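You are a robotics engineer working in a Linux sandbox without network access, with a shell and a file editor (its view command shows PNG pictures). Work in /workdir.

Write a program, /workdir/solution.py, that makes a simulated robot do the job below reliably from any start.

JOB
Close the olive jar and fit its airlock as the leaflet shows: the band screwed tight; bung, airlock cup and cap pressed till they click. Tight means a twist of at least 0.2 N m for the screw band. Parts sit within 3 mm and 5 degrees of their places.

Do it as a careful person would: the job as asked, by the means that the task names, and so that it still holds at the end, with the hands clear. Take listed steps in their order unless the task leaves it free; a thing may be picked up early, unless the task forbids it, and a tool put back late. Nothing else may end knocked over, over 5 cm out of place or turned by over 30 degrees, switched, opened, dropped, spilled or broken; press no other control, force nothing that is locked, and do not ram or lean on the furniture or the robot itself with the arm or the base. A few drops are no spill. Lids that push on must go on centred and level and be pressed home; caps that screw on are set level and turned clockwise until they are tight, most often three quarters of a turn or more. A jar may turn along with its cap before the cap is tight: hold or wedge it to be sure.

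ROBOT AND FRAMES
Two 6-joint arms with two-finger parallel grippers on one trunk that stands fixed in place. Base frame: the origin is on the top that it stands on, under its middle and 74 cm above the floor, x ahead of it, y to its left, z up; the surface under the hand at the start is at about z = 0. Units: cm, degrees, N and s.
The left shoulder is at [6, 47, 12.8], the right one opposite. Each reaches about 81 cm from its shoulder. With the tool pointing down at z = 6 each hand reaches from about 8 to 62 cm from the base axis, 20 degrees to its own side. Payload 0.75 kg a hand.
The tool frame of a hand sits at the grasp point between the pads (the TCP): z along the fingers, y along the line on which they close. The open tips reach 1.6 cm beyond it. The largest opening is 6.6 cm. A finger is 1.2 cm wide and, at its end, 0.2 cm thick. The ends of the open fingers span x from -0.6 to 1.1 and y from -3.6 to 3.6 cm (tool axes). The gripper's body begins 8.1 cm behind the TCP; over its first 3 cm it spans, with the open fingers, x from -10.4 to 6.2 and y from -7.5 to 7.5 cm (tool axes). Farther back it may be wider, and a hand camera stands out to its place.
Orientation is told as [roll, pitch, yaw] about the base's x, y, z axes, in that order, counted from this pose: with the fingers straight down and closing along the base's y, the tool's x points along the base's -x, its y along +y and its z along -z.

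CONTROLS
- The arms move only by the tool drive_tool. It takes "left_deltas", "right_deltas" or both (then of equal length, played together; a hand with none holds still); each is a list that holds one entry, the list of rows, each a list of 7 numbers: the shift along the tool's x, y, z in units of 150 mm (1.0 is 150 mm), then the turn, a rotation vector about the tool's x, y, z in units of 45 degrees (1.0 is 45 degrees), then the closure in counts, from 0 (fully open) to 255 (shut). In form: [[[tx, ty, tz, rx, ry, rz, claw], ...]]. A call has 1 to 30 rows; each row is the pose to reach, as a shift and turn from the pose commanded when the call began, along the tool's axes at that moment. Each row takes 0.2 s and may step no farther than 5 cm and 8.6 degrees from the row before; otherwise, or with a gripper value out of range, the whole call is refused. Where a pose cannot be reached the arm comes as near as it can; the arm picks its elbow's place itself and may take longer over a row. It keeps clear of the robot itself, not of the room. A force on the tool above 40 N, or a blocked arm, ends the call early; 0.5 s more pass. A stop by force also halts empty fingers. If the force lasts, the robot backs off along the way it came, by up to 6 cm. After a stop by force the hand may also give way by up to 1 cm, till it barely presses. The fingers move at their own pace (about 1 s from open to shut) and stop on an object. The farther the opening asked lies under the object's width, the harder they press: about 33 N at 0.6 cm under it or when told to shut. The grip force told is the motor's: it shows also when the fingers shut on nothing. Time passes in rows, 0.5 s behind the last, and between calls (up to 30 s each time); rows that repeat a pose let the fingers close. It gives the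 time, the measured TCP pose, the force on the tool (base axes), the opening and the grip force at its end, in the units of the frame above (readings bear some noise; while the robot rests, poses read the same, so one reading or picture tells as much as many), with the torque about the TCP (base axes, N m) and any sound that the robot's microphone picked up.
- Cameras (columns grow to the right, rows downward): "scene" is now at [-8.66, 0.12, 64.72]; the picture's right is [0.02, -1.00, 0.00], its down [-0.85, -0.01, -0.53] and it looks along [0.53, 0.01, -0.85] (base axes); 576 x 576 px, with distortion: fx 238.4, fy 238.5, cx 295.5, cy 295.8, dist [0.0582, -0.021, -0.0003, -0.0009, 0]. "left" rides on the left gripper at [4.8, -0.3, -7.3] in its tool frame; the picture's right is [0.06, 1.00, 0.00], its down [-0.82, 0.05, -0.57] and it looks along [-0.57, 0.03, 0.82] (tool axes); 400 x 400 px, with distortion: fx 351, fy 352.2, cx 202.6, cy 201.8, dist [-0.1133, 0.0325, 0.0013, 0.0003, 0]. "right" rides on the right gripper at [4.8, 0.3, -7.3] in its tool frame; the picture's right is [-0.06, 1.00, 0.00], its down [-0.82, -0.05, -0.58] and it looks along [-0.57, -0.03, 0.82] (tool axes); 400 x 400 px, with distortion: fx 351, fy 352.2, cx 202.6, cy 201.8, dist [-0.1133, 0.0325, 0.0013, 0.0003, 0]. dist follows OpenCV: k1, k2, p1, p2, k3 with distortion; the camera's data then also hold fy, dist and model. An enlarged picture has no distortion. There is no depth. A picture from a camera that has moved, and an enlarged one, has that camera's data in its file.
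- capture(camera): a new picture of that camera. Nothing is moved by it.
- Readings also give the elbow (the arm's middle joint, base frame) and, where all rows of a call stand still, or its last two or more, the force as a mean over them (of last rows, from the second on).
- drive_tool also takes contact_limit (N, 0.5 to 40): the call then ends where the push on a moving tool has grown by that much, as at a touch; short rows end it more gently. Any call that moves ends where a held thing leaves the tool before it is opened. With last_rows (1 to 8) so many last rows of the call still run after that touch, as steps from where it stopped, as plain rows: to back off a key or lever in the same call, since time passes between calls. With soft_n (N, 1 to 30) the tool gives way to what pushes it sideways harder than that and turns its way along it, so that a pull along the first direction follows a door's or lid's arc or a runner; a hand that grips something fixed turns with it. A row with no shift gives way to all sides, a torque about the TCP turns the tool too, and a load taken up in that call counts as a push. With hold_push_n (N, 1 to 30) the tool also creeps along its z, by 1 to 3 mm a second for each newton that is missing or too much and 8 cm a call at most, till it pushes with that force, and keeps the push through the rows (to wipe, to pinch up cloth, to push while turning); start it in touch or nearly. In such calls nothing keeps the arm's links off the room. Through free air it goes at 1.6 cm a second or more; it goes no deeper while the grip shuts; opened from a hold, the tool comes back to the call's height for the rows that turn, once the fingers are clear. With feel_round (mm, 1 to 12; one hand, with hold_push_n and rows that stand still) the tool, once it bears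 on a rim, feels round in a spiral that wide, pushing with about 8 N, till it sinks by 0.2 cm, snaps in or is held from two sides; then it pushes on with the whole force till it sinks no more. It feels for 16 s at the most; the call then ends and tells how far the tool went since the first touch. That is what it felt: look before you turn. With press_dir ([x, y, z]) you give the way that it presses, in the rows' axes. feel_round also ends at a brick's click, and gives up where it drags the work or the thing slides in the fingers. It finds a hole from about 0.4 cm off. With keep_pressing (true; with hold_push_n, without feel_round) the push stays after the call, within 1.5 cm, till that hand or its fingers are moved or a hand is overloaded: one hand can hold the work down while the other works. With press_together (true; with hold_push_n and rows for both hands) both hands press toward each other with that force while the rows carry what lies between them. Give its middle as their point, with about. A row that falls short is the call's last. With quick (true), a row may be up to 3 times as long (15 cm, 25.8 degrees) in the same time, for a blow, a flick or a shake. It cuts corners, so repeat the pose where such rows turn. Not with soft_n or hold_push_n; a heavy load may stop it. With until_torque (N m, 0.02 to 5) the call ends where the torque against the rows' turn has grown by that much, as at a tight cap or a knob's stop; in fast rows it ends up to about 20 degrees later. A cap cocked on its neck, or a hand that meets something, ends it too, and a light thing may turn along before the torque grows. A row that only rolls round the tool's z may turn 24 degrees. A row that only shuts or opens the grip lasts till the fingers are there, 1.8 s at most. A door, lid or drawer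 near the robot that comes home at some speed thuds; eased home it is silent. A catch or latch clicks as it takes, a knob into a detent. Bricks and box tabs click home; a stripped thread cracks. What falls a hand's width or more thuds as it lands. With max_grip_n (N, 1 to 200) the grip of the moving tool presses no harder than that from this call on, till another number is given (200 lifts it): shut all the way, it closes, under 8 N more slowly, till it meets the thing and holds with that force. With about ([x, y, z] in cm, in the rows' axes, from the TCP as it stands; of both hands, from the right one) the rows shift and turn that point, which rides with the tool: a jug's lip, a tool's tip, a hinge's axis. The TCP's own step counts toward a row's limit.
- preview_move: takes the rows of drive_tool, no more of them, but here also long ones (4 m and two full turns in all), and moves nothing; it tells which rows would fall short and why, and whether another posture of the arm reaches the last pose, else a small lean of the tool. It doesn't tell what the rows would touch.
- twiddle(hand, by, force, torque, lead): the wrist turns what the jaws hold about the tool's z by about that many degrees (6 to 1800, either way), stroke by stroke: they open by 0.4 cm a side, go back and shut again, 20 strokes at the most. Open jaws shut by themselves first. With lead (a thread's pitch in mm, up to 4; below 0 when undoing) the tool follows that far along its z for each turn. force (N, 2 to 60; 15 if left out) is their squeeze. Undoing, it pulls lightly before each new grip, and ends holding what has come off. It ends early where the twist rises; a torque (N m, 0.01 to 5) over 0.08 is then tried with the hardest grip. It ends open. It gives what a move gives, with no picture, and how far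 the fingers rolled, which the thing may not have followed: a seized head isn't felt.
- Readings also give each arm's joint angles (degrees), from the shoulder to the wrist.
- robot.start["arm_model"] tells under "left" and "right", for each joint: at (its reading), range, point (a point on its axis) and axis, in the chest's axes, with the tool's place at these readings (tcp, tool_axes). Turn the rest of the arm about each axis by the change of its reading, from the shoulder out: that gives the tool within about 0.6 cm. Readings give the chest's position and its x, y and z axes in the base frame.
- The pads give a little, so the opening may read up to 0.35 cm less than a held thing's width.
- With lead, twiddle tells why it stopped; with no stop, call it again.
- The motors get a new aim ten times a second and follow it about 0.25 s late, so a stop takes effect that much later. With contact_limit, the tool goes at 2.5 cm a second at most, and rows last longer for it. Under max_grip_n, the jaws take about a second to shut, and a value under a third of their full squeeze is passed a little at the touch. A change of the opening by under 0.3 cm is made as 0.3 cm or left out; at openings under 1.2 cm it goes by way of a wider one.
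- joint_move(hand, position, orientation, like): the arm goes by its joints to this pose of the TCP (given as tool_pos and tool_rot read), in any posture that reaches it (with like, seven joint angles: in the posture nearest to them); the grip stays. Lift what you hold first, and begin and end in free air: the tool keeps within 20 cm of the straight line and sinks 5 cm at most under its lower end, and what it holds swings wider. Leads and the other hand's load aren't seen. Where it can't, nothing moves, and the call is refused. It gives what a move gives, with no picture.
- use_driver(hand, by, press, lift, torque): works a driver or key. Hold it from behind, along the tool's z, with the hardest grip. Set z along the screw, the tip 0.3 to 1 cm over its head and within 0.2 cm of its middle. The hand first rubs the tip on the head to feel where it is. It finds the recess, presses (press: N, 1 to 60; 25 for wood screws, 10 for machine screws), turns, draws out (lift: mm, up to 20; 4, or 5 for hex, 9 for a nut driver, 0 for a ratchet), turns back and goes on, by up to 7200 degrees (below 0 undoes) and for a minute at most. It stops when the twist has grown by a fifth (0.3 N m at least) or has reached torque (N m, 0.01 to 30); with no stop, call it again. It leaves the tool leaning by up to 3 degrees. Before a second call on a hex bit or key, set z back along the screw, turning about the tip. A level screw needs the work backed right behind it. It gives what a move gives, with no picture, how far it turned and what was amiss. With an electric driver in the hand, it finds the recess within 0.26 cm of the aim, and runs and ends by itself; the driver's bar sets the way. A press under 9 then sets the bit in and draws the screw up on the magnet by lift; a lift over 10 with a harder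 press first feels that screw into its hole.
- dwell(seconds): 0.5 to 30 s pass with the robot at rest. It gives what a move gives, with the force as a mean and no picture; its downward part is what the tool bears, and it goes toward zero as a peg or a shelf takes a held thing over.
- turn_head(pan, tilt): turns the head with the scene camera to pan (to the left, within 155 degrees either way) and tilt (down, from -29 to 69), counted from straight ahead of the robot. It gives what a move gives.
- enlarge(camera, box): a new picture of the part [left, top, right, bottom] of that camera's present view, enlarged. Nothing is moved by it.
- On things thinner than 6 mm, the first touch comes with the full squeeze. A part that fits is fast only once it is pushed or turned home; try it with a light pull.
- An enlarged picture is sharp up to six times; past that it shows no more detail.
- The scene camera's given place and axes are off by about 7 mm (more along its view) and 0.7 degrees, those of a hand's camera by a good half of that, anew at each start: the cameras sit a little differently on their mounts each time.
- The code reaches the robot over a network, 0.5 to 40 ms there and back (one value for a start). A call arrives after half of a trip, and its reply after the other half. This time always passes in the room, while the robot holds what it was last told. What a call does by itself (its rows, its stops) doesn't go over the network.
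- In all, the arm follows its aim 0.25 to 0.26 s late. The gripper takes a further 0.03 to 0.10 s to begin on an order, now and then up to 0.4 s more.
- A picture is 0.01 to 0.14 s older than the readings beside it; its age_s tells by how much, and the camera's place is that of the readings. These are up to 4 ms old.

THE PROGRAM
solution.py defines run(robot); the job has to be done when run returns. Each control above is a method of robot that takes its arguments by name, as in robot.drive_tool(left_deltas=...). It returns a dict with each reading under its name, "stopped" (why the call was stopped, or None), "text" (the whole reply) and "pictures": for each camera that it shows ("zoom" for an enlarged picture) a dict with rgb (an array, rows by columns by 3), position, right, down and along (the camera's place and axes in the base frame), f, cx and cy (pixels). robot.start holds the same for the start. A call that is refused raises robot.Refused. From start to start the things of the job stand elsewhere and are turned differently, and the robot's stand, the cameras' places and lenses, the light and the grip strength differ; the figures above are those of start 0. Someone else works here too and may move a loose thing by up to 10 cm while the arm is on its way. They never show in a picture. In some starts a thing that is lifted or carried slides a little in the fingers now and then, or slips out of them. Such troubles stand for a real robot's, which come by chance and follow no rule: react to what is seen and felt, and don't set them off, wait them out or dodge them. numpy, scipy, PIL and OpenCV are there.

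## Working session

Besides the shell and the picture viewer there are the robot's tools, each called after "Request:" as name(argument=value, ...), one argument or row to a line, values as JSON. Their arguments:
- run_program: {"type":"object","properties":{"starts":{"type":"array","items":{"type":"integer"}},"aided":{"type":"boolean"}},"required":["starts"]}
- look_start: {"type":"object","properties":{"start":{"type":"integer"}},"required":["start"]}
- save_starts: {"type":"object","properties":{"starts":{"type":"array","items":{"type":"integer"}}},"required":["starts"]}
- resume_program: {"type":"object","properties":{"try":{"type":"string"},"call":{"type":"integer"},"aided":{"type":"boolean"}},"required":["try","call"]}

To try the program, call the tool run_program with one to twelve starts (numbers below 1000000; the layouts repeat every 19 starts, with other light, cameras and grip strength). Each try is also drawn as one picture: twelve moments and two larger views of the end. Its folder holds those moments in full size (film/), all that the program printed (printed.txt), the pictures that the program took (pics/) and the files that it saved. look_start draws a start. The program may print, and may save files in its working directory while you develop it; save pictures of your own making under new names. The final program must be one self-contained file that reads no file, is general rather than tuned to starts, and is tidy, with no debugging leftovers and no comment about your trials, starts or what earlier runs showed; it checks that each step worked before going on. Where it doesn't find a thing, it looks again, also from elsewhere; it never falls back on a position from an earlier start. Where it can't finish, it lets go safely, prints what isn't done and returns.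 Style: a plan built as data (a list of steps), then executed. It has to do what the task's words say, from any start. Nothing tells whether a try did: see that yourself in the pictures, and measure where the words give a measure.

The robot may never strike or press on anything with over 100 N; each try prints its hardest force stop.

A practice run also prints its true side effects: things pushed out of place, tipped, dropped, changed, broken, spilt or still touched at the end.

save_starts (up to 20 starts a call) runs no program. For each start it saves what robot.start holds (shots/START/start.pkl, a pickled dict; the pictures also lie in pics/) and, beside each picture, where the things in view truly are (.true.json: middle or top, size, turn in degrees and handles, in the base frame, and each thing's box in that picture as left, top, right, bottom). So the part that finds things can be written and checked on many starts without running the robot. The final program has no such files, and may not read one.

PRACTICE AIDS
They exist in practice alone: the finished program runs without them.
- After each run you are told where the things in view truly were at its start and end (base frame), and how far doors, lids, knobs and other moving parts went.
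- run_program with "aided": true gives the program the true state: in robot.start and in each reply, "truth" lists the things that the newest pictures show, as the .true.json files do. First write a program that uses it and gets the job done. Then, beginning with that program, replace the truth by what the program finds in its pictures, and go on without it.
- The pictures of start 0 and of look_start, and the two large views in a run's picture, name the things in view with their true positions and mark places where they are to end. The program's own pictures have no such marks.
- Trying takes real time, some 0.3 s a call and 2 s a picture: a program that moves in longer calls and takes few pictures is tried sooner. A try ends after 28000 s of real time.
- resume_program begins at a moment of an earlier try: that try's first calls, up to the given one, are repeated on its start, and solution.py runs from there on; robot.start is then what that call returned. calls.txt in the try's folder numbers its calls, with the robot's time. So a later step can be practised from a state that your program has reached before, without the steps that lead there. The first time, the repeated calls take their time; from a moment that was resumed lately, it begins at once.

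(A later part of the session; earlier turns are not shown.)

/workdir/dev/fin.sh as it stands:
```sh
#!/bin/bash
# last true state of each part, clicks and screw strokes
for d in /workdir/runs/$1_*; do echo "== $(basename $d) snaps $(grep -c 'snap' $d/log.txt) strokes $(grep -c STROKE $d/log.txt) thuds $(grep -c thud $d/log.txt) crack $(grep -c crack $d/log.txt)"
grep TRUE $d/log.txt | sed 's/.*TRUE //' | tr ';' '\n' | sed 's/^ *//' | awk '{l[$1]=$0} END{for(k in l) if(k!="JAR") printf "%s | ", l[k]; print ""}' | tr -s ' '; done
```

```bash
cd /workdir; ls runs | tail -14; dev/fin.sh 072 | cut -c1-400; grep -n -B60 -A14 "TROUBLE the left arm stopped" runs/072_start127/log.txt | cut -c1-220
```

```text
071_start45
071_start47
072_start102
072_start108
072_start114
072_start121
072_start127
072_start133
072_start93
072_start94
072_start96
072_start97
072_start98
072_start99
== 072_start102 snaps 3 strokes 7 thuds 0 crack 0
bung [-0.2 0. 18.4] tilt 0 | cap [-0.2 0. 24.7] tilt 0 | weight [-0.1 0. 14.4] tilt 0 | lid [-0.2 0. 17.2] tilt 0 | cup [-0.2 0. 21.4] tilt 0 | band [ 0. 0. 16.2] tilt 0 yaw -59.0 | seal [-0.1 0. 16.3] tilt 0 | float [-0.2 -0.1 22.1] tilt 0 | 
== 072_start108 snaps 3 strokes 9 thuds 0 crack 0
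bung [-0.1 0.1 18.4] tilt 0 | cap [-0.1 0.1 24.7] tilt 0 | weight [ 0.1 -0.2 14.4] tilt 0 | lid [-0.1 0.1 17.2] tilt 0 | cup [-0.1 0.1 21.4] tilt 0 | band [ 0. 0. 16.2] tilt 0 yaw -92.0 | seal [ 0. 0. 16.3] tilt 0 | float [ 0. -0.1 22.1] tilt 0 | 
== 072_start114 snaps 3 strokes 9 thuds 0 crack 0
bung [ 0. 0. 18.4] tilt 0 | cap [-0.1 0.1 24.7] tilt 0 | weight [-0.2 0.1 14.4] tilt 0 | lid [ 0. 0. 17.2] tilt 0 | cup [-0.1 0.1 21.4] tilt 0 | band [ 0. 0. 16.2] tilt 0 yaw 81.0 | seal [-0.1 0. 16.3] tilt 0 | float [ 0.1 0.1 22.1] tilt 0 | 
== 072_start121 snaps 3 strokes 7 thuds 0 crack 0
bung [ 0. 0. 18.4] tilt 0 | cap [ 0. 0. 24.7] tilt 0 | weight [-0.1 0. 14.4] tilt 0 | lid [ 0. 0. 17.2] tilt 0 | cup [ 0. 0. 21.4] tilt 0 | band [ 0. 0. 16.2] tilt 0 yaw -42.0 | seal [-0.1 0.1 16.3] tilt 0 | float [ 0.1 0. 22.1] tilt 0 | 
== 072_start127 snaps 0 strokes 7 thuds 1 crack 0
bung [-13.2 37.9 30.5] tilt 19 | weight [ 0.1 -0.2 14.4] tilt 0 | lid [ 0.1 -0.1 17.2] tilt 0 | band [ 0. 0. 16.2] tilt 0 yaw -90.0 | seal [ 0. -0.1 16.3] tilt 0 | 
== 072_start133 snaps 3 strokes 8 thuds 0 crack 0
bung [-0.1 0.1 18.4] tilt 0 | cap [-0.1 0.2 24.7] tilt 0 | weight [ 0. 0.1 14.4] tilt 0 | lid [-0.1 0.1 17.2] tilt 0 | cup [-0.1 0.2 21.4] tilt 0 | band [ 0. 0. 16.2] tilt 0 yaw 79.0 | seal [ 0. 0. 16.3] tilt 1 | float [-0.1 0.2 22.1] tilt 0 | 
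== 072_start93 snaps 3 strokes 7 thuds 1 crack 0
bung [-0.1 0.1 18.4] tilt 0 | cap [-0.1 0.1 24.7] tilt 0 | weight [-0.1 0.2 14.4] tilt 0 | lid [-0.1 0.1 17.2] tilt 0 | cup [-0.1 0.1 21.4] tilt 0 | band [ 0. 0. 16.2] tilt 0 yaw 145.0 | seal [ 0. 0. 16.3] tilt 0 | float [-0.2 0. 22.1] tilt 0 | 
== 072_start94 snaps 3 strokes 7 thuds 0 crack 0
bung [-0.1 0.1 18.4] tilt 0 | cap [-0.1 0.1 24.7] tilt 0 | weight [-0.1 0. 14.4] tilt 0 | lid [-0.1 0.1 17.2] tilt 0 | cup [-0.1 0.1 21.4] tilt 0 | band [ 0. 0. 16.2] tilt 0 yaw 128.0 | seal [ 0. 0.1 16.3] tilt 0 | float [ 0. 0.1 22.1] tilt 0 | 
== 072_start96 snaps 3 strokes 7 thuds 0 crack 0
bung [-0.1 0. 18.4] tilt 0 | cap [-0.1 0. 24.7] tilt 0 | weight [ 0. 0.1 14.4] tilt 0 | lid [-0.1 0. 17.2] tilt 0 | cup [-0.1 0. 21.4] tilt 0 | band [ 0. 0. 16.2] tilt 0 yaw 87.0 | seal [-0.1 0. 16.4] tilt 2 | float [-0.1 0.1 22.1] tilt 0 | 
== 072_start97 snaps 3 strokes 7 thuds 0 crack 0
bung [-0.1 0.1 18.4] tilt 0 | cap [-0.1 0. 24.7] tilt 0 | weight [-0.1 0. 14.4] tilt 0 | lid [-0.1 0.1 17.2] tilt 0 | cup [-0.1 0.1 21.4] tilt 0 | band [ 0. 0. 16.2] tilt 0 yaw 152.0 | seal [ 0. 0.1 16.3] tilt 0 | float [-0.2 0.1 22.1] tilt 0 | 
== 072_start98 snaps 3 strokes 7 thuds 0 crack 0
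bung [ 0. -0.1 18.4] tilt 0 | cap [ 0. -0.1 24.7] tilt 0 | weight [ 0.1 0. 14.4] tilt 0 | lid [ 0. -0.1 17.2] tilt 0 | cup [ 0. -0.1 21.4] tilt 0 | band [ 0. 0. 16.2] tilt 0 yaw -112.0 | seal [ 0. 0. 16.3] tilt 0 | float [ 0. 0. 22.1] tilt 0 | 
== 072_start99 snaps 3 strokes 7 thuds 0 crack 0
bung [ 0. 0. 18.4] tilt 0 | cap [ 0. 0. 24.7] tilt 0 | weight [-0.2 0.1 14.4] tilt 0 | lid [ 0. 0. 17.2] tilt 0 | cup [ 0. 0. 21.4] tilt 0 | band [ 0. 0. 16.2] tilt 0 yaw -143.0 | seal [ 0. 0.1 16.3] tilt 0 | float [ 0.1 -0.1 22.1] tilt 0 | 
141-[150 267] GAUGE band free [-0.   -0.03  0.7 ] slant 0.8 sup 0.97 w 6.6
142-[150 267] screw band
143-[152 274]   fit#75 band moved [ 0.71 -0.58  0.27] turn [ 0.05  0.54 -0.  ] at [41.72  4.84 16.14] sup 0.80 fill 0.77 
144-[156 280]   fit#76 band moved [0.   0.08 0.04] turn [-0.    0.03 -0.  ] at [41.78  4.92 16.22] sup 0.84 fill 0.79 
145-[157 282] bear 1.99 0.0 went [-0.05 -0.16 -2.24] F [0.9, -1.3, 2.2]
146-[159 285] bear 0.00 10.0 went [-0.01  0.01 -0.04] F [6.6, -3.2, 13.7]
147-[160 293] STROKE q6 -53.4 p [41.27  4.68 17.51] F [-5.0, 5.2, 2.5] [3.2, -3.89, 9.58] M [-0.15, -0.76, 0.15] w 5.9 32.7
148-[167 304]    TRUE lid [ 0.1 -0.1 17.2] tilt 0; band [ 0.   0.  16.7] tilt 0 yaw 15.0; JAR [41.4, 5.2, 8.3, 15.0, 0]
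149-[167 304]   fit#77 band moved [-0.01 -0.01 -0.16] turn [-0.07 -0.01  0.  ] at [41.77  4.91 16.06] sup 0.84 fill 0.77 
150-[168 307] bear 1.94 0.0 went [-0.09 -0.07 -1.8 ] F [-9.0, 10.6, -5.0]
151-[170 310] bear 0.00 10.0 went [ 0.   -0.01 -0.05] F [11.2, -10.8, 19.8]
152-[171 321] STROKE q6 -54.0 p [41.29  4.91 17.88] F [-2.4, 0.1, 3.6] [-6.53, 8.51, -1.08] M [0.0, -1.08, 0.1] w 5.7 31.6
153-[179 334]    TRUE band [ 0.   0.  16.6] tilt 0 yaw -75.0
154-[179 334]   fit#78 band moved [-0.02  0.03 -0.02] turn [-0.03  0.03 -0.  ] at [41.75  4.94 16.04] sup 0.83 fill 0.76 
155-[180 337] bear 2.15 0.0 went [-0.11 -0.21 -2.07] F [-5.6, 8.0, -1.3]
156-[182 340] bear 0.00 10.0 went [-0.01  0.02 -0.03] F [10.3, -10.6, 20.3]
157-[183 350] STROKE q6 -53.8 p [41.22  4.77 17.76] F [8.1, -8.8, 14.1] [-1.99, 1.62, 5.9] M [0.2, -0.78, 0.01] w 5.7 32.3
158-[190 361]    TRUE weight [ 0.1 -0.2 14.4] tilt 0; seal [ 0.   0.  16.3] tilt 0; band [ 0.   0.  16.5] tilt 0 yaw -157.0; JAR [41.3, 5.2, 8.3, 15.0, 0]
159-[190 361]   fit#79 band moved [-0.03 -0.04 -0.12] turn [-0.02 -0.05  0.  ] at [41.72  4.91 15.92] sup 0.84 fill 0.76 
160-[191 363] bear 2.15 0.0 went [-0.05 -0.14 -1.98] F [2.7, -5.5, 4.2]
161-[193 367] bear 0.00 10.0 went [-0.01 -0.01 -0.05] F [-0.8, 8.0, 4.3]
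162-[194 375] STROKE q6 -53.2 p [41.21  4.71 17.65] F [-4.0, 2.2, 3.8] [-1.0, 1.85, 2.43] M [-0.04, -0.7, 0.13] w 5.72 33.0
163-[201 386]    TRUE band [ 0.   0.  16.4] tilt 0 yaw 95.0
164-[201 386]   fit#80 band moved [-0.03  0.02 -0.11] turn [ 0.1   0.09 -0.  ] at [41.69  4.93 15.82] sup 0.83 fill 0.76 
165-[202 389] bear 2.59 0.0 went [-0.03 -0.09 -2.29] F [1.2, -3.7, 3.2]
166-[204 392] bear 0.00 10.0 went [-0.02  0.01 -0.06] F [-1.6, 6.4, 7.9]
167-[205 402] STROKE q6 -54.2 p [41.22  4.83 17.37] F [1.2, -1.3, 6.4] [3.39, -4.84, 11.04] M [-0.09, -0.76, 0.12] w 5.9 33.1
168-[213 415]    TRUE band [ 0.   0.  16.3] tilt 0 yaw -3.0
169-[213 415]   fit#81 band moved [-0.02  0.   -0.11] turn [ 0. -0. -0.] at [41.67  4.93 15.7 ] sup 0.84 fill 0.74 
170-[214 418] bear 2.29 0.0 went [-0.13 -0.25 -2.4 ] F [2.2, -4.6, 4.1]
171-[216 421] bear 0.00 10.0 went [ 0.    0.   -0.05] F [7.7, -5.1, 17.6]
172-[217 429] STOP stopped in row 24 (left hand): the torque grew by the amount asked; the commanded pose is now the measured one
173-[217 429] STROKE q6 -29.2 p [41.21  4.89 16.99] F [8.1, -8.0, 10.6] [-4.4, 6.1, 0.41] M [0.2, 0.4, -0.15] w 5.72 28.5
174-[225 441]    TRUE weight [ 0.  -0.2 14.4] tilt 0; band [ 0.   0.  16.2] tilt 0 yaw -89.0
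175-[225 441]   fit#82 band moved [ 0.   -0.01 -0.16] turn [ 0.1   0.01 -0.  ] at [41.68  4.92 15.54] sup 0.82 fill 0.74 
176-[226 444] bear 2.59 0.0 went [ 0.02 -0.16 -2.6 ] F [1.0, -3.9, 4.4]
177-[228 447] bear 0.00 10.0 went [ 0.    0.   -0.04] F [4.3, -1.2, 16.0]
178-[229 448] STOP stopped in row 3 (left hand): the torque grew by the amount asked; the commanded pose is now the measured one
179-[229 448] STROKE q6 50.1 p [41.34  4.91 17.35] F [3.2, -5.0, 0.7] [1.44, -2.45, 9.41] M [-0.06, 0.21, -0.23] w 5.88 33.4
180-[232 451] put bung
181-[232 451] relay
182-[232 451] take right bung
183-[235 464]    TRUE seal [ 0.  -0.1 16.3] tilt 0; lid [ 0.  -0.1 17.2] tilt 0
184-[235 464]   fit#83 bung moved [-0.53 -1.45  0.03] turn [-3.03  0.17  0.  ] at [ 53.77 -20.98   0.03] sup 0.99 fill 0.85 
185-[237 466]   fit#84 bung moved [-0.   -0.03  0.04] turn [-0.05 -0.1  -0.  ] at [ 53.8  -20.5    0.01] sup 0.94 fill 0.84 
186-[239 469]   fit#85 bung moved [-0.03  0.03 -0.04] turn [-0.04 -0.   -0.  ] at [ 53.76 -20.47  -0.04] sup 0.94 fill 0.84 
187-[243 473]   fit#86 bung moved [-0.24  0.03 -0.7 ] turn [-0.72  2.21 -0.03] at [ 53.04 -20.78   1.68] sup 0.46 fill 0.75 
188-[243 473]   fit#87 bung moved [-0.18  0.05 -0.72] turn [-0.26  1.47 -0.03] at [ 53.13 -20.74   1.66] sup 0.41 fill 0.77 
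189-[243 473]   fit#88 bung moved [-0.06 -0.01 -0.63] turn [-1.46  0.9   0.03] at [ 53.26 -20.83   1.75] sup 0.63 fill 0.79 
190-[243 473]   fit#89 bung moved [-0.03  0.03 -0.69] turn [-1.25 -0.43  0.06] at [ 53.31 -20.79   1.68] sup 0.87 fill 0.81 
191-[243 473]   fit#90 bung moved [ 0.07 -0.11 -0.35] turn [-2.23  0.7   0.06] at [ 53.39 -20.95   2.03] sup 0.54 fill 0.77 
192-[243 473]   fit#91 bung moved [ 0.2  -0.27  0.  ] turn [-4.27  0.48  0.14] at [ 53.52 -21.15   2.38] sup 0.41 fill 0.73 
193-[243 473]   fit#92 bung moved [-0.03  0.03 -0.69] turn [-1.25 -0.43  0.06] at [ 53.31 -20.79   1.68] sup 0.87 fill 0.81 
194-[243 473] set_down right bung
195-[246 484] STOP stopped in row 9 (right hand): the force on the tool changed by as much as was asked; the commanded pose now lies on the row's line, as far along as the tool got
196-[248 487] take left bung
197-[251 497]   fit#93 bung moved [-1.06 -1.37  0.5 ] turn [-0.23 -0.36  0.  ] at [18.95 -1.38  0.5 ] sup 0.96 fill 0.95 
198-[253 500]   fit#94 bung moved [0.06 0.   0.02] turn [ 0.02  0.03 -0.  ] at [18.95 -1.34  0.5 ] sup 0.95 fill 0.95 
199-[255 503] STOP stopped in row 1 (left hand): the force on the tool passed its limit at 40 N (the readings are from after the stop); the commanded pose is now the measured one
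200-[255 503] TEXT stops so far: 1, the hardest at 40 N
201:[255 503] TROUBLE the left arm stopped in row 1 (left hand): the force on the tool passed its limit at 40 N (the readings are from after the stop); the commanded pose is now the measured one
202-[255 503] start_afresh 6
203-[256 504] TEXT stops so far: 1, the hardest at 40 N
204-[257 505] TEXT stops so far: 1, the hardest at 40 N
205-[258 506] TEXT stops so far: 1, the hardest at 40 N
206-[259 511] TEXT stops so far: 1, the hardest at 40 N
207-[260 511]    TRUE bung [-14.2  38.5  30.4] tilt 19
208-[263 511] SURVEY jar[42.78  6.41]s0:0.70 float[ 36.38 -20.82]s0:0.97 cap[ 16.89 -22.06]s0:0.95 cup[27.56 16.65]s90:0.91 fix 156
209-[264 526] TEXT stops so far: 1, the hardest at 40 N
210-[265 530] TEXT stops so far: 1, the hardest at 40 N
211-[266 532] TEXT stops so far: 1, the hardest at 40 N
212-[267 536] TEXT stops so far: 1, the hardest at 40 N
213-[268 536]    TRUE lid [ 0.1 -0.1 17.2] tilt 0; band [ 0.   0.  16.2] tilt 0 yaw -90.0; bung [-13.2  37.9  30.5] tilt 20; JAR [40.1, 5.8, 8.3, 13.0, 0]
214-[270 536]    TRUE weight [ 0.1 -0.2 14.4] tilt 0
215-[271 536] SURVEY jar[40.96  6.3 ]s0:0.72 float[ 36.38 -20.82]s0:0.97 cap[ 16.89 -22.06]s0:0.95 cup[27.56 16.65]s90:0.91 fix 156
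```

View /workdir/runs/072_start127/film.png

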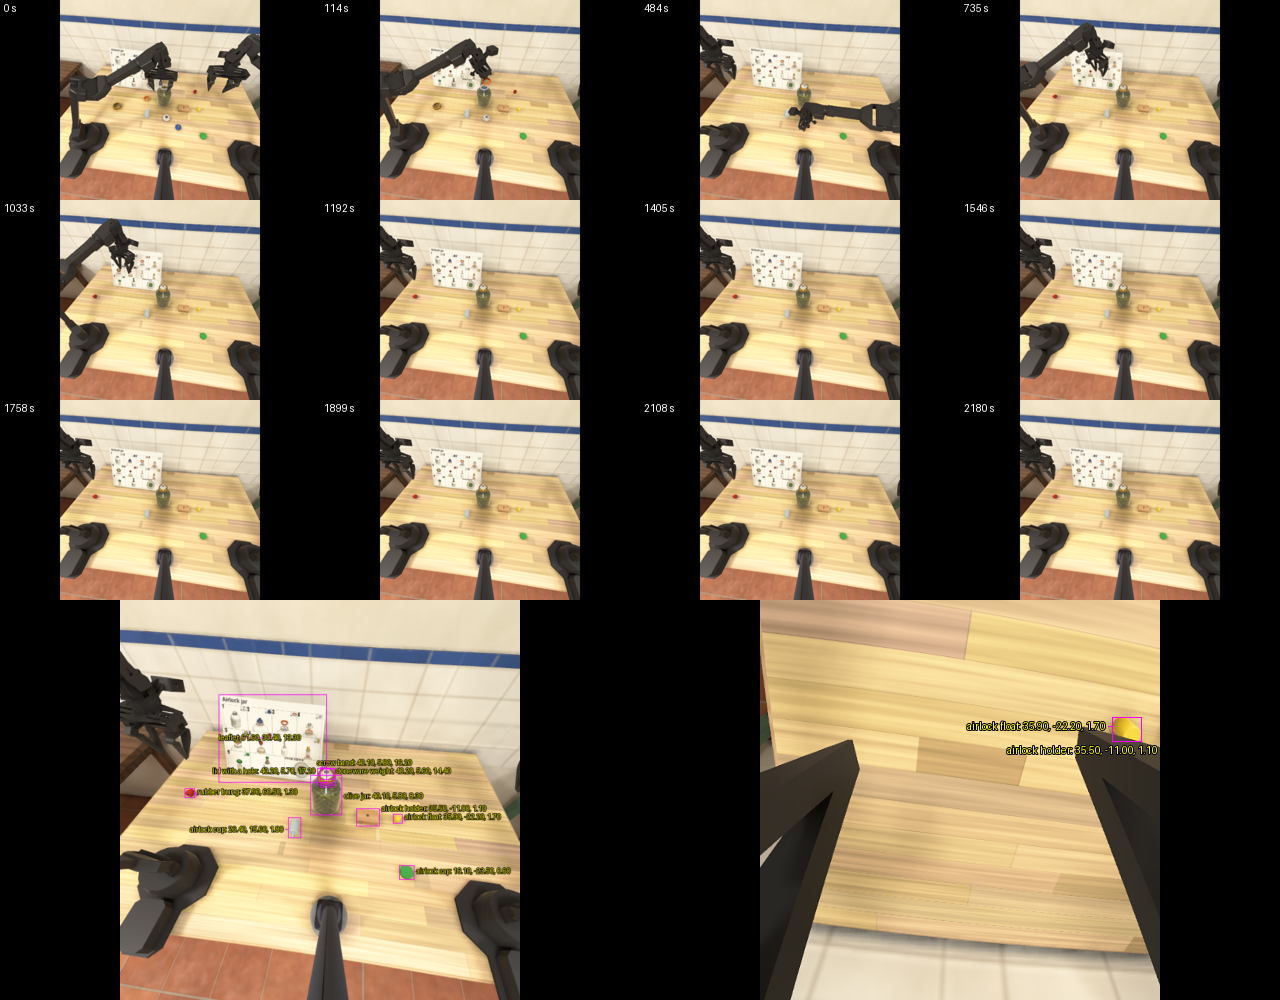

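```bash
cd /workdir; wc -l src/*.py; cat src/e_arm.py
```

```text
   73 src/a_head.py
   48 src/b_parts.py
  452 src/c_vision.py
  127 src/d_chart.py
  362 src/e_arm.py
  103 src/f_room.py
   87 src/g_plan.py
  670 src/h_job.py
 1922 total

# ---------------------------------------------------------------- the arms

TOOL_DOWN = np.diag([-1.0, 1.0, -1.0])
UPPER_ARM, FOREARM, HAND_LENGTH, WRIST_REACH = np.array([6.0, 0.0, 30.0]), 30.0, 20.0, 60.3
JOINT_LOW = np.array([-173.0, -102.0, 20.0, -173.0, 5.0, -173.0])
JOINT_HIGH = np.array([173.0, 68.0, 172.0, 173.0, 124.0, 173.0])
JOINT_SLACK = np.array([1.1, 2.8, 1.7, 1.5, 1.5, 1.5])
JOINT_STIFFNESS = np.array([43.0, 265.0, 227.0, 10.0, 37.0, 10.0])
SHOULDER, ELBOW = 1, 2
FULL_OPENING = 6.6


class Trouble(Exception):
    """Something did not go as it should."""


def confirmed(body, least=0.5):
    if body.support < least:
        raise Trouble(f"the {body.name} is not where it was expected")
    return body


def tool_axes(azimuth, tilt):
    """Fingers down, leaning by tilt towards the azimuth; they close across it, the camera trails."""
    return turn((0, 0, azimuth)) @ turn((0, -tilt, 0)) @ TOOL_DOWN


def frame_round(pixels, size, least):
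    """A square box inside the picture that holds the pixels."""
    low, high = np.clip(pixels.min(0), 0, size), np.clip(pixels.max(0), 0, size)
    side = int(np.clip((high - low).max(), least, size.min()))
    corner = np.clip((low + high - side) / 2, 0, size - side).astype(int)
    return [int(v) for v in (*corner, *(corner + side))]


class Arm:
    """Kinematics of one arm; lean is how the tool truly stands against its reading, in the arm's plane."""

    def __init__(self, side, shoulder):
        self.side, self.shoulder = side, np.array(shoulder, float)
        self.sense = -1.0 if side == "left" else 1.0
        self.lean = np.zeros(3)
        self.caution = 0.0              # more room that plans leave it, once it has fallen short of a pose

    def fall_short(self):
        self.caution = min(self.caution + 1.0, 3.0)
        raise Trouble(f"the {self.side} arm does not reach its goal")

    def plane(self, pos):
        return turn((0, 0, bearing(pos - self.shoulder)))

    def lean_at(self, pos):
        return turn(self.plane(pos) @ self.lean)

    def chain(self, q):
        """Elbow, wrist, TCP, tool axes and the six joint axes."""
        waist = turn((0, 0, self.sense * q[0]))
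        elbow = self.shoulder + waist @ turn((0, q[1], 0)) @ UPPER_ARM
        forearm = waist @ turn((0, q[1] + q[2], 0)) @ turn((0, 0, self.sense * q[3]))
        wrist = elbow + FOREARM * forearm[:, 2]
        axes = forearm @ turn((0, q[4], 0)) @ turn((0, 0, self.sense * q[5]))
        hinges = [self.sense * UP, waist[:, 1], waist[:, 1], self.sense * forearm[:, 2], forearm[:, 1],
                  self.sense * axes[:, 2]]
        tcp = wrist + HAND_LENGTH * axes[:, 2]
        return elbow, wrist, tcp, self.lean_at(tcp) @ axes, np.array(hinges)

    def forward(self, q):
        return self.chain(q)[2:4]

    def jacobian(self, q):
        """Shift (cm) and turn (degrees) of the TCP for a degree of each joint."""
        elbow, wrist, tcp, _, hinges = self.chain(q)
        pivots = np.array([self.shoulder, self.shoulder, elbow, wrist, wrist, wrist])
        return np.column_stack([np.radians(np.cross(hinges, tcp - pivots)), hinges]).T

    def reach(self, pos, axes):
        """From the shoulder to the wrist, as the readings have it."""
        return pos - HAND_LENGTH * self.lean_at(pos).T @ axes[:, 2] - self.shoulder

    def inverse(self, pos, axes, spare=0.0):
        """Joint angles with the elbow up, or None unless the pose is in reach with so many cm to spare."""
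        reach, axes = self.reach(pos, axes), self.lean_at(pos).T @ axes
        upper, distance = np.linalg.norm(UPPER_ARM), np.linalg.norm(reach)
        if not 5.0 < distance < WRIST_REACH - spare:
            return None
        crook = angle(UP, UPPER_ARM)
        bend = np.degrees(np.arccos((distance ** 2 - upper ** 2 - FOREARM ** 2) / (2 * upper * FOREARM)))
        lift = np.degrees(np.arccos((distance ** 2 + upper ** 2 - FOREARM ** 2) / (2 * upper * distance)))
        q = [self.sense * bearing(reach), angle(UP, reach) - lift - crook, bend + crook]
        rest = (turn((0, 0, bearing(reach))) @ turn((0, q[1] + q[2], 0))).T @ axes
        q += [self.sense * bearing(rest[:, 2]), angle(UP, rest[:, 2]), self.sense * bearing(rest[2] * (-1, 1, 0))]
        q, margin = np.array(q), min(3 * spare, 7.0)
        return q if np.all((q >= JOINT_LOW + margin) & (q <= JOINT_HIGH - margin)) else None

    def drawn_in(self, pos, axes, spare):
        """The pose, shifted level towards the shoulder if it is not in reach with so many cm to spare."""
        reach = self.reach(pos, axes)
        most = np.sqrt(max((WRIST_REACH - spare) ** 2 - reach[2] ** 2, 0.0))
        return pos - max(sideways(reach) - most, 0.0) * unit(flat(reach)), axes

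    def glide(self, pose, point, step, count, resting):
        """Poses that shift and turn a point of the tool by equal steps, as well as may be with some joints at rest.

        The big joints have so much friction that they would not follow small changes anyway."""
        q, poses = self.inverse(*pose), []
        if q is None:
            self.fall_short()
        lever, moving = (point - pose[0]) @ pose[1], np.delete(np.arange(6), resting)
        for _ in range(4 * count):
            axes, jacobian = self.forward(q)[1], self.jacobian(q)
            jacobian[:3] += np.radians(np.cross(jacobian[3:].T, axes @ lever).T)
            weight = np.diag([1.0, 1.0, 1.0 if len(moving) > 4 else 0.0, 0.0, 0.0, 0.0])
            weight[3:, 3:] = 0.1 * (np.eye(3) - 0.95 * np.outer(axes[:, 1], axes[:, 1]))
            q[moving] += np.linalg.lstsq(weight @ jacobian[:, moving], weight @ step / 4, rcond=1e-4)[0]
            poses.append(self.forward(q))
        return poses[3::4]

    def reaching(self, point, axes, at=(0.0, 0.0, 0.0)):
        """A pose that has the point at that place of the tool's frame, tilted as little as the arm needs."""
        for tilt in sorted(range(-30, 64, 3), key=abs):
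            tilted = turn(-tilt * self.plane(point)[:, 1]) @ axes
            if self.inverse(point - tilted @ at, tilted, 2.5) is not None:
                return point - tilted @ at, tilted
        return point - axes @ at, axes


def line(start, goal, step):
    """Poses along the straight way between two poses."""
    shift, rotation = goal[0] - start[0], turn_vector(goal[1] @ start[1].T)
    count = int(max(np.linalg.norm(shift) / step, np.linalg.norm(rotation) / min(7.0, 5 * step))) + 1
    return [(start[0] + shift * k / count, turn(rotation * k / count) @ start[1]) for k in range(1, count + 1)]


class Hand(Arm):
    """One arm with its gripper and camera; load is what it holds, in the tool's frame."""

    def __init__(self, link, side):
        start = link.robot.start
        super().__init__(side, np.add(start["arm_model"][side]["point"][1], start["chest position"]))
        self.link, self.claw, self.load = link, 0.0, None
        self.strain = np.zeros(6)
        self.camera = View(start["pictures"][side])
        self.camera.eye = (self.camera.eye - self.pos) @ self.axes
        self.camera.axes = self.axes.T @ self.camera.axes
        self.mount, self.calibrated = np.zeros(3), False
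        rest = flat(self.shoulder) + (22.0, 4.0 * self.sense, 32.0)
        self.home = rest, tool_axes(bearing(rest - self.shoulder), 0.0)

    def reading(self, name):
        return self.link.state[f"{self.side}_{name}"]

    @property
    def pos(self):
        return np.array(self.reading("tool_pos"), float)

    @property
    def read_axes(self):
        return Rotation.from_euler("xyz", self.reading("tool_rot"), degrees=True).as_matrix() @ TOOL_DOWN

    @property
    def axes(self):
        return self.lean_at(self.pos) @ self.read_axes

    @property
    def pose(self):
        return self.pos, self.axes

    @property
    def joints(self):
        return np.delete(np.array(self.reading("joint angles"), float), 2)

    @property
    def opening(self):
        return float(self.reading("grip_width"))

    @property
    def parked(self):
        return np.linalg.norm(self.pos - self.home[0]) < 4.0

    @property
    def held(self):
        return self.load and self.load.moved(self.pos, self.axes, np.zeros(3))

    @held.setter
    def held(self, body):
        self.load = body and body.moved(-self.pos, self.axes.T, self.pos)

    # -- moving

    def play(self, poses, **options):
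        """Run through poses, told against the present reading; gives the last reply.

        The arm is never stretched out fully, for its elbow could swing through and stay there."""
        now, *reaches = (np.linalg.norm(self.reach(*pose)) for pose in (self.pose, *poses))
        if max(reaches) > max(now + 0.1, WRIST_REACH - 0.6):
            self.fall_short()
        poses = [(self.pos, self.read_axes)] + [(pos, self.lean_at(pos).T @ axes) for pos, axes in poses]
        for first in range(0, len(poses) - 1, 30):
            pos, axes = poses[first]
            rows = [[*(axes.T @ (p - pos) / 15.0), *(turn_vector(axes.T @ a) / 45.0), self.claw]
                    for p, a in poses[first + 1:first + 31]]
            reply = self.link.call("drive_tool", **{self.side + "_deltas": [np.array(rows).tolist()]}, **options)
            if reply["stopped"]:
                self.strain[:] = 0.0
                if "left the tool" in reply["stopped"]:
                    self.load = None
                    raise Trouble(f"the {self.side} hand has lost what it held")
                if not {"contact_limit", "until_torque", "feel_round"} & set(options):
                    raise Trouble(f"the {self.side} arm {reply['stopped']}")
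                break
            if "out of reach" in reply["text"]:
                self.fall_short()
        return reply

    def shift(self, shift, step=1.5, **options):
        return self.play(line(self.pose, (self.pos + shift, self.axes), step), **options)

    def stroke(self, pos, axes):
        """Come down on a pose with every joint sliding the same way each time, so that friction repeats."""
        q = self.inverse(pos, axes)
        jacobian = self.jacobian(self.joints if q is None else q)
        way = np.where(np.linalg.lstsq(jacobian, np.r_[-UP, 0, 0, 0], rcond=1e-3)[0] < -0.5, -1.0, 1.0)
        way[SHOULDER] = 1.0
        way[3] = -1.0 if jacobian[:3, 0] @ jacobian[:3, 3] > 0 else 1.0
        back = -jacobian @ (way * JOINT_SLACK)
        high = self.drawn_in(pos + flat(back[:3]) + max(back[2], 2.0) * UP, turn(back[3:]) @ axes, 1.5)
        self.play(line(self.pose, high, 2.5) + [high] + line(high, (pos, axes), 0.8))

    def settle(self, pos, axes, within):
        """Stroke until the reading is that near to the pose, sideways."""
        for _ in range(6):
            self.stroke(pos, axes)
            if sideways(pos - self.pos) < within and abs(pos[2] - self.pos[2]) < 0.5:
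                break
            within *= 1.15

    def bear_down(self, depth, force=0.0):
        """Go straight down, then wind up the soft joints just so that they push straight down with a force."""
        down, count = np.r_[-UP, 0, 0, 0], int(abs(depth) / 0.35) + 1
        rising = np.linalg.lstsq(self.jacobian(self.joints), down, rcond=1e-3)[0][SHOULDER] < 0
        point = self.held.middle if self.load else self.fingers().middle
        way = self.glide(self.pose, point, down * depth / count, count, [SHOULDER] if rising else [])
        q = self.inverse(*way[-1])
        q = self.joints if q is None else q
        torque = np.degrees(self.jacobian(q)[2]) / 100.0 * -force
        aim = q + np.degrees(torque / JOINT_STIFFNESS)
        self.play(way + line(way[-1], self.forward(aim), 0.5))
        self.strain += aim - self.joints

    def nudge(self, shift):
        """Shift the tool by a few mm, adding to the command until the joints' friction gives way."""
        goal = self.pos + shift
        for _ in range(8):
            if (goal - self.pos) @ unit(shift) > 0.04:
                self.shift(0.6 * flat(goal - self.pos), 0.1)

    def feel(self, width):
        """Push down lightly and feel round in a spiral of so many mm until the tool sinks."""
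        self.play([self.pose] * 2, hold_push_n=5.0, feel_round=width, press_dir=(-UP @ self.read_axes).tolist())

    def twist(self, point, degrees, torque):
        """Turn clockwise about a point, up to a torque; gives how far it went and whether it met that torque."""
        before = bearing(self.axes[:, 1])
        way = self.glide(self.pose, point, np.r_[0, 0, 0, -UP * degrees / 30], 30, [SHOULDER, ELBOW])
        stopped = self.play(way, until_torque=torque)["stopped"]
        return (before - bearing(self.axes[:, 1]) + 90.0) % 360.0 - 90.0, "torque grew" in (stopped or "")

    def ease(self):
        """Take back what the command has gone beyond the touch."""
        pos, axes = self.forward(self.joints - self.strain)
        self.strain[:] = 0.0
        self.play(line(self.pose, self.drawn_in(pos + 0.3 * UP, axes, 1.0), 0.8))

    def retreat(self):
        """Get clear of whatever the hand is at, as well as the arm can."""
        with suppress(Trouble):
            if not self.load:
                self.let_go(0.6)
        with suppress(Trouble):
            self.ease()
        with suppress(Trouble):
            rise = np.clip(35.0 - self.pos[2], 0.0, 4.0) * UP
            self.play(line(self.pose, self.reaching(*self.drawn_in(self.pos + rise, self.axes, 2.6)), 1.5))

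    def grip(self, opening, force=200.0):
        self.claw = float(np.clip(255.0 * (1 - opening / FULL_OPENING), 0, 255))
        self.play([self.pose] * 2, max_grip_n=force)

    def let_go(self, by):
        self.load = None
        self.grip(min(self.opening + by, FULL_OPENING))

    # -- looking

    def fingers(self):
        return Fingers(self.pos, self.axes, self.opening)

    def view(self, points=None):
        """A picture from the hand, enlarged round the given points."""
        box = None
        if points is not None:
            box = frame_round(self.camera.project((points - self.pos) @ self.axes - self.mount), self.camera.size, 100)
        view = View(self.link.picture(self.side, box), self.camera.white)
        lean = self.lean_at(self.pos)
        view.eye = self.pos + lean @ (view.eye - self.pos) + self.axes @ self.mount
        view.axes = lean @ view.axes
        view.fingers = self.fingers().shadows(view)
        return view

    def calibrate(self):
        """Learn the camera's colour cast from the table, and its true place from the open fingers."""
        view = self.view()
        self.camera.white = view.white = table_white(view)
        found = fit(view, self.fingers(), 1.8, 2.5, 0.5)
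        if found.support > 0.6:
            self.mount -= (found.pos - self.pos) @ self.axes
        self.calibrated = True

    def refit_load(self, view, others=()):
        """Measure anew how the part sits in the fingers, in which it may have given way, slid or swung."""
        pads, hinge = self.pos + (FINGER_TIP - 0.4) * self.axes[:, 2], self.axes[:, 1]
        ovals, bulge = SHAPES[self.load.name].ovals, np.cross(hinge, self.held.axis)
        if len(ovals) > 1:
            give = 0.55 * np.outer(bulge, bulge) - np.outer(hinge, hinge)
            shapes = [replace(self.held, squash=np.eye(3) + oval * give) for oval in ovals]
            self.held = max(shapes, key=lambda body: fit(view, body, 0.7, 0.5, 3.0, others).support)
        guesses = [self.held.moved(0.0, turn(swung * hinge), pads) for swung in (0, 13, -13, 26, -26, 40, -40)]
        body = best_fit(view, guesses, 0.7, 8.0, others)
        if np.linalg.norm(body.middle - self.held.middle) > 2.5:
            raise Trouble(f"the {body.name} is not in the {self.side} hand")
        self.held = confirmed(body, 0.35 if fill(view, body, others) > 0.8 else 0.55)
        return self.held

    def level(self, body):
        """Learn the tool's lean from a body that is known to rest as usual; gives the body set right."""
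        correction = swing(body.axis, slanted(SHAPES[body.parts[0][0]].rests[0], bearing(body.axis)))
        self.lean += correction @ self.plane(self.pos)
        return body.moved(0.0, turn(correction), self.pos)


class Link:
    """The robot, with its latest readings."""

    def __init__(self, robot):
        self.robot, self.state, self.clicks = robot, dict(robot.start), 0
        self.hands = [Hand(self, side) for side in ("left", "right")]

    def call(self, name, **arguments):
        try:
            reply = getattr(self.robot, name)(**arguments)
        except self.robot.Refused as refusal:
            raise Trouble(f"the robot refused: {refusal}") from refusal
        self.state.update(reply)
        self.clicks += any(text.startswith("heard") and "snap" in text for text in reply["text"].splitlines())
        return reply

    def picture(self, camera, box=None):
        if box is None:
            return self.call("capture", camera=camera)["pictures"][camera]
        return self.call("enlarge", camera=camera, box=box)["pictures"]["zoom"]
```

```bash
cd /workdir; cat src/f_room.py src/g_plan.py
```

```text
# ---------------------------------------------------------------- the room

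def block(*spans):
    """Points that fill a box."""
    lines = [np.linspace(low, high, int((high - low) / 3.0) + 2) for low, high in spans]
    return np.stack(np.meshgrid(*lines), -1).reshape(-1, 3)


GRIPPER_BODY = np.vstack([block((-3.5, 3.5), (-7.5, 7.5), (-13.5, -8.1)), block((-10.4, -4), (-2.5, 2.5), (-13, -8.1)),
                          block((3, 6.4), (-1.6, 1.6), (-11, -6.5)), block((-3, 3), (-3.5, 3.5), (-23, -15))])
SAFE = 2.2


class Room:
    """What stands on the table; obstacles are upright columns, as rows of x, y, radius and top."""

    def __init__(self, hands):
        self.things, self.fixtures, self.stack_top = {}, np.zeros((0, 4)), SHAPES["jar"].height
        self.in_vain = []               # where hands have gone for a part since one was last taken
        self.robot = np.array([(0, 0, 6, 3), (0, 0, 2.8, 70)]
                              + [(*hand.shoulder[:2], *size) for hand in hands for size in ((10, 2), (8, 20))])

    def on_table(self, point, radius):
        """Whether a thing of that radius can stand there."""
        apart = np.linalg.norm(self.robot[:, :2] - point[:2], axis=1) - self.robot[:, 2]
        return bool(apart.min() > radius and -8.0 < point[0] < 62.0 and abs(point[1]) < 58.0)

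    def plausible(self, body):
        """Whether a part can lie there: on the table, and not where hands have gone for it in vain again and again."""
        visits = sum(sideways(body.middle - place) < 2.0 for place in self.in_vain)
        return self.on_table(body.middle, -2.0) and visits < 3

    def columns(self, without, caution):
        rows = []
        for name, body in self.things.items():
            if name in without:
                continue
            if name == "jar":
                rows += [(*body.pos[:2], *size) for size in ((5.75, 12.5), (4.6, 14.2), (3.0, self.stack_top))]
            else:
                low, high = body.span
                top = np.ptp(body.hull()[:, 2]) if body.loose else body.hull()[:, 2].max()
                rows += [(*body.at(z)[:2], body.radius, top) for z in (low + 0.5, (low + high) / 2, high - 0.5)]
        return np.vstack([self.robot + (0, 0, caution, 0), self.fixtures, np.reshape(rows, (-1, 4))])

    def gaps(self, points, without=(), caution=0.0):
        """The distance from each point to the nearest obstacle."""
        columns = self.columns(without, caution)
        aside = np.linalg.norm(points[:, None, :2] - columns[:, :2], axis=2) - columns[:, 2]
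        above = points[:, 2:] - columns[:, 3]
        return np.where((aside > 0) & (above > 0), np.hypot(aside, above), np.maximum(aside, above)).min(1)

    def clearance(self, hand, pose, opening=FULL_OPENING, touched=(), load=None, sag=0.0, margin=0.0):
        """How freely the arm stands at a pose, SAFE being just enough; the fingers may touch some things."""
        q = hand.inverse(*pose)
        if q is None:
            return -np.inf
        elbow, wrist = hand.chain(q)[:2]
        pose = (pose[0] - sag * UP, pose[1])
        body = pose[0] + GRIPPER_BODY @ pose[1].T
        fingers = Fingers(*pose, opening)
        ends = [fingers.corner(side, x, 1, back) for side in (1, -1) for x in (1, -1) for back in (0, 1.5, 3, 5, 7)]
        if load is not None:
            ends += list(pose[0] + load.hull() @ pose[1].T)
        things = min(self.gaps(body, (), hand.caution).min(), self.gaps(np.array(ends), touched).min() + 1.5,
                     self.gaps(np.linspace(elbow, wrist, 8)).min() - 3.5)
        return min(things - margin, 2 * body[:, 2].min() - 0.6)

    def route(self, hand, goal):
        """A free way for the hand: up, over by its joints, if need be drawn in to its shoulder, and down."""
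        def freedom(poses, sag=0.0):
            return min(self.clearance(hand, pose, hand.opening, load=hand.load, sag=sag) for pose in poses)

        best, most = None, -np.inf
        for drawn, level in product((0.0, 7.0), (10.0, 16.0, 22.0, 27.0, 32.0, 37.0)):
            ends = [hand.reaching(pos + max(level - pos[2], 0.0) * UP, axes) for pos, axes in (hand.pose, goal)]
            via = [(pos + drawn * unit(flat(hand.shoulder - pos)), axes) for pos, axes in ends]
            stops = [hand.inverse(*pose) for pose in (ends[0], *via, ends[1])]
            if any(q is None for q in stops):
                continue
            joints = np.vstack([np.linspace(a, b, int(max(abs(b - a)) / 1.5) + 2) for a, b in zip(stops, stops[1:])])
            over = [ends[0], *thinned([hand.forward(q) for q in joints]), ends[1]]
            up, down = line(hand.pose, ends[0], 3.0), line(ends[1], goal, 3.0)
            rising = freedom(up)
            free = min(freedom(over, 3.5), freedom(down), SAFE if rising >= freedom([hand.pose]) - 0.3 else rising)
            if free > most + 0.1 * drawn:
                best, most = up + over + down, free
            if most > SAFE - 0.5:
                break
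        if most < 0.0:
            raise Trouble(f"there is no free way for the {hand.side} arm")
        return best


def thinned(poses):
    """As few of the poses as the robot's longest step allows."""
    kept = [poses[0]]
    for pose, (pos, axes) in zip(poses[1:], poses[2:]):
        if np.linalg.norm(pos - kept[-1][0]) > 4.2 or np.linalg.norm(turn_vector(axes @ kept[-1][1].T)) > 8.0:
            kept.append(pose)
    return kept[1:] + poses[-1:]



# ---------------------------------------------------------------- the plan

@dataclass(frozen=True)
class Part:
    """How a part is held and where it belongs."""
    name: str
    seat: float                 # height of its foot above the jar's when it is home
    entry: float                # the same where it first meets what lies below
    sits_on: tuple              # what the camera aims by; it goes into or over the last of them
    pinch: float                # where the pads take it, above its foot
    width: float                # how wide it is there
    force: float                # the grip
    upset: tuple                # pinch, width and grip when it has fallen over
    push: float = 0.0           # the push with which it is set in
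    feel: float = 0.0           # how many mm wide the hand feels round if it catches on a rim
    short: float = 0.0          # how far above its seat the hand stops
    proud: float = 0.4          # how high it may still stand when it is let go
    play: float = 0.4           # how far off the axis it may be then
    astray: float = 0.45        # how far off the axis it may be once it is let go
    askew: float = 8.0          # how far from upright it may be then
    release: float = 1.0        # how far the fingers open to let it go
    tips: float = 0.0           # the opening with which the finger tips press on its top
    bore: float = 0.0           # its inner radius, if it is held by its wall
    bite: float = 0.4           # how far the finger tips pass the pinch
    past: tuple = (0.5, 3.3, 11.0)      # where in the tool's frame the camera sees the jar's top past it
    look: tuple = (1.6, 0.0)            # how far above its entry and how far back it waits for a close look
    hover: float = 0.45                 # how far above its entry it is brought into line
    pitches: tuple = (15, 20, 25, 30, 10, 5, 0)     # angles between its axis and the tool, the best first

    @property
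    def top(self):
        return self.seat + SHAPES[self.name].height

    @property
    def aside(self):
        """The pinch's distance from its axis."""
        return self.bore and self.bore + self.width / 2

    def suiting(self, body):
        """The hold for the way the body lies."""
        return replace(self, **dict(zip(("pinch", "width", "force"), self.upset))) if body.upset else self

    def gape(self, body):
        """How far the fingers open to take the body: only a little where it lies down in something."""
        sunk = not body.loose and body.at(self.pinch)[2] < self.entry
        return min(self.width + (self.release if sunk else 2.2), FULL_OPENING)

    def pose(self, body, axes, clear=0.0):
        """The TCP's pose for holding the body, raised by clear."""
        pinch = body.at(self.pinch) + self.aside * axes[:, 1]
        return pinch - (FINGER_TIP - self.bite) * axes[:, 2] + clear * UP, axes


PARTS = {part.name: part for part in (
    Part("weight", 13.08, 16.5, ("jar",), 1.9, 1.8, 30.0, (0.45, 4.2, 8.0),
         proud=0.6, play=0.2, astray=0.28, askew=5.0, release=0.6, pitches=(5, 10, 15, 0, 20, 25)),
    Part("seal", 15.9, 16.5, ("jar",), 0.75, 0.72, 8.0, (0.22, 0.3, 15.0),
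         push=6.0, proud=1.0, play=0.45, askew=12.0, release=0.8, tips=4.2, bore=1.88),
    Part("lid", 16.1, 16.7, ("seal",), 1.65, 2.58, 30.0, (0.69, 5.2, 8.0),
         push=4.0, feel=2.0, proud=0.15, play=0.3, askew=3.5),
    Part("band", 15.27, 16.9, ("seal", "lid"), 0.85, 6.0, 30.0, (0.45, 6.0, 15.0),
         feel=3.0, short=0.65, proud=0.92, play=0.3, askew=5.0, past=(-3.0, 0.0, 6.5),
         pitches=(5, 0, 10, -10, -15, -20, 15, 20, 25)),
    Part("bung", 17.1, 18.3, ("band", "lid"), 1.9, 2.8, 30.0, (1.7, 2.8, 8.0),
         feel=4.0, short=0.55, proud=0.85, askew=12.0, tips=1.7),
    Part("cup", 17.9, 19.7, ("bung",), 2.45, 3.6, 15.0, (2.6, 3.6, 8.0),
         short=0.1, proud=1.2, play=0.7, astray=0.9, release=1.5, tips=3.15, bite=0.8,
         past=(-1.0, 4.5, 11.0), look=(0.6, 2.0), pitches=(55, 60)),
    Part("float", 20.35, 24.9, ("bung", "cup"), 3.1, 2.2, 8.0, (2.0, 2.2, 8.0),
         short=2.15, proud=2.8, play=0.13, astray=0.8, release=0.4),
    Part("cap", 23.98, 24.9, ("bung", "cup"), 0.8, 4.18, 8.0, (0.3, 4.18, 8.0),
         push=3.0, proud=0.7, tips=2.5, hover=1.25),
)}
ORDER = list(PARTS)

PLAN = [
    ("put", "weight"),
    ("put", "seal"), ("flatten", "seal"),
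    ("put", "lid"),
    ("put", "band"), ("screw", "band"),
    ("put", "bung"), ("click", "bung"),
    ("put", "cup"), ("click", "cup"),
    ("put", "float"), ("centre", "float"),
    ("put", "cap"), ("click", "cap"),
]
```

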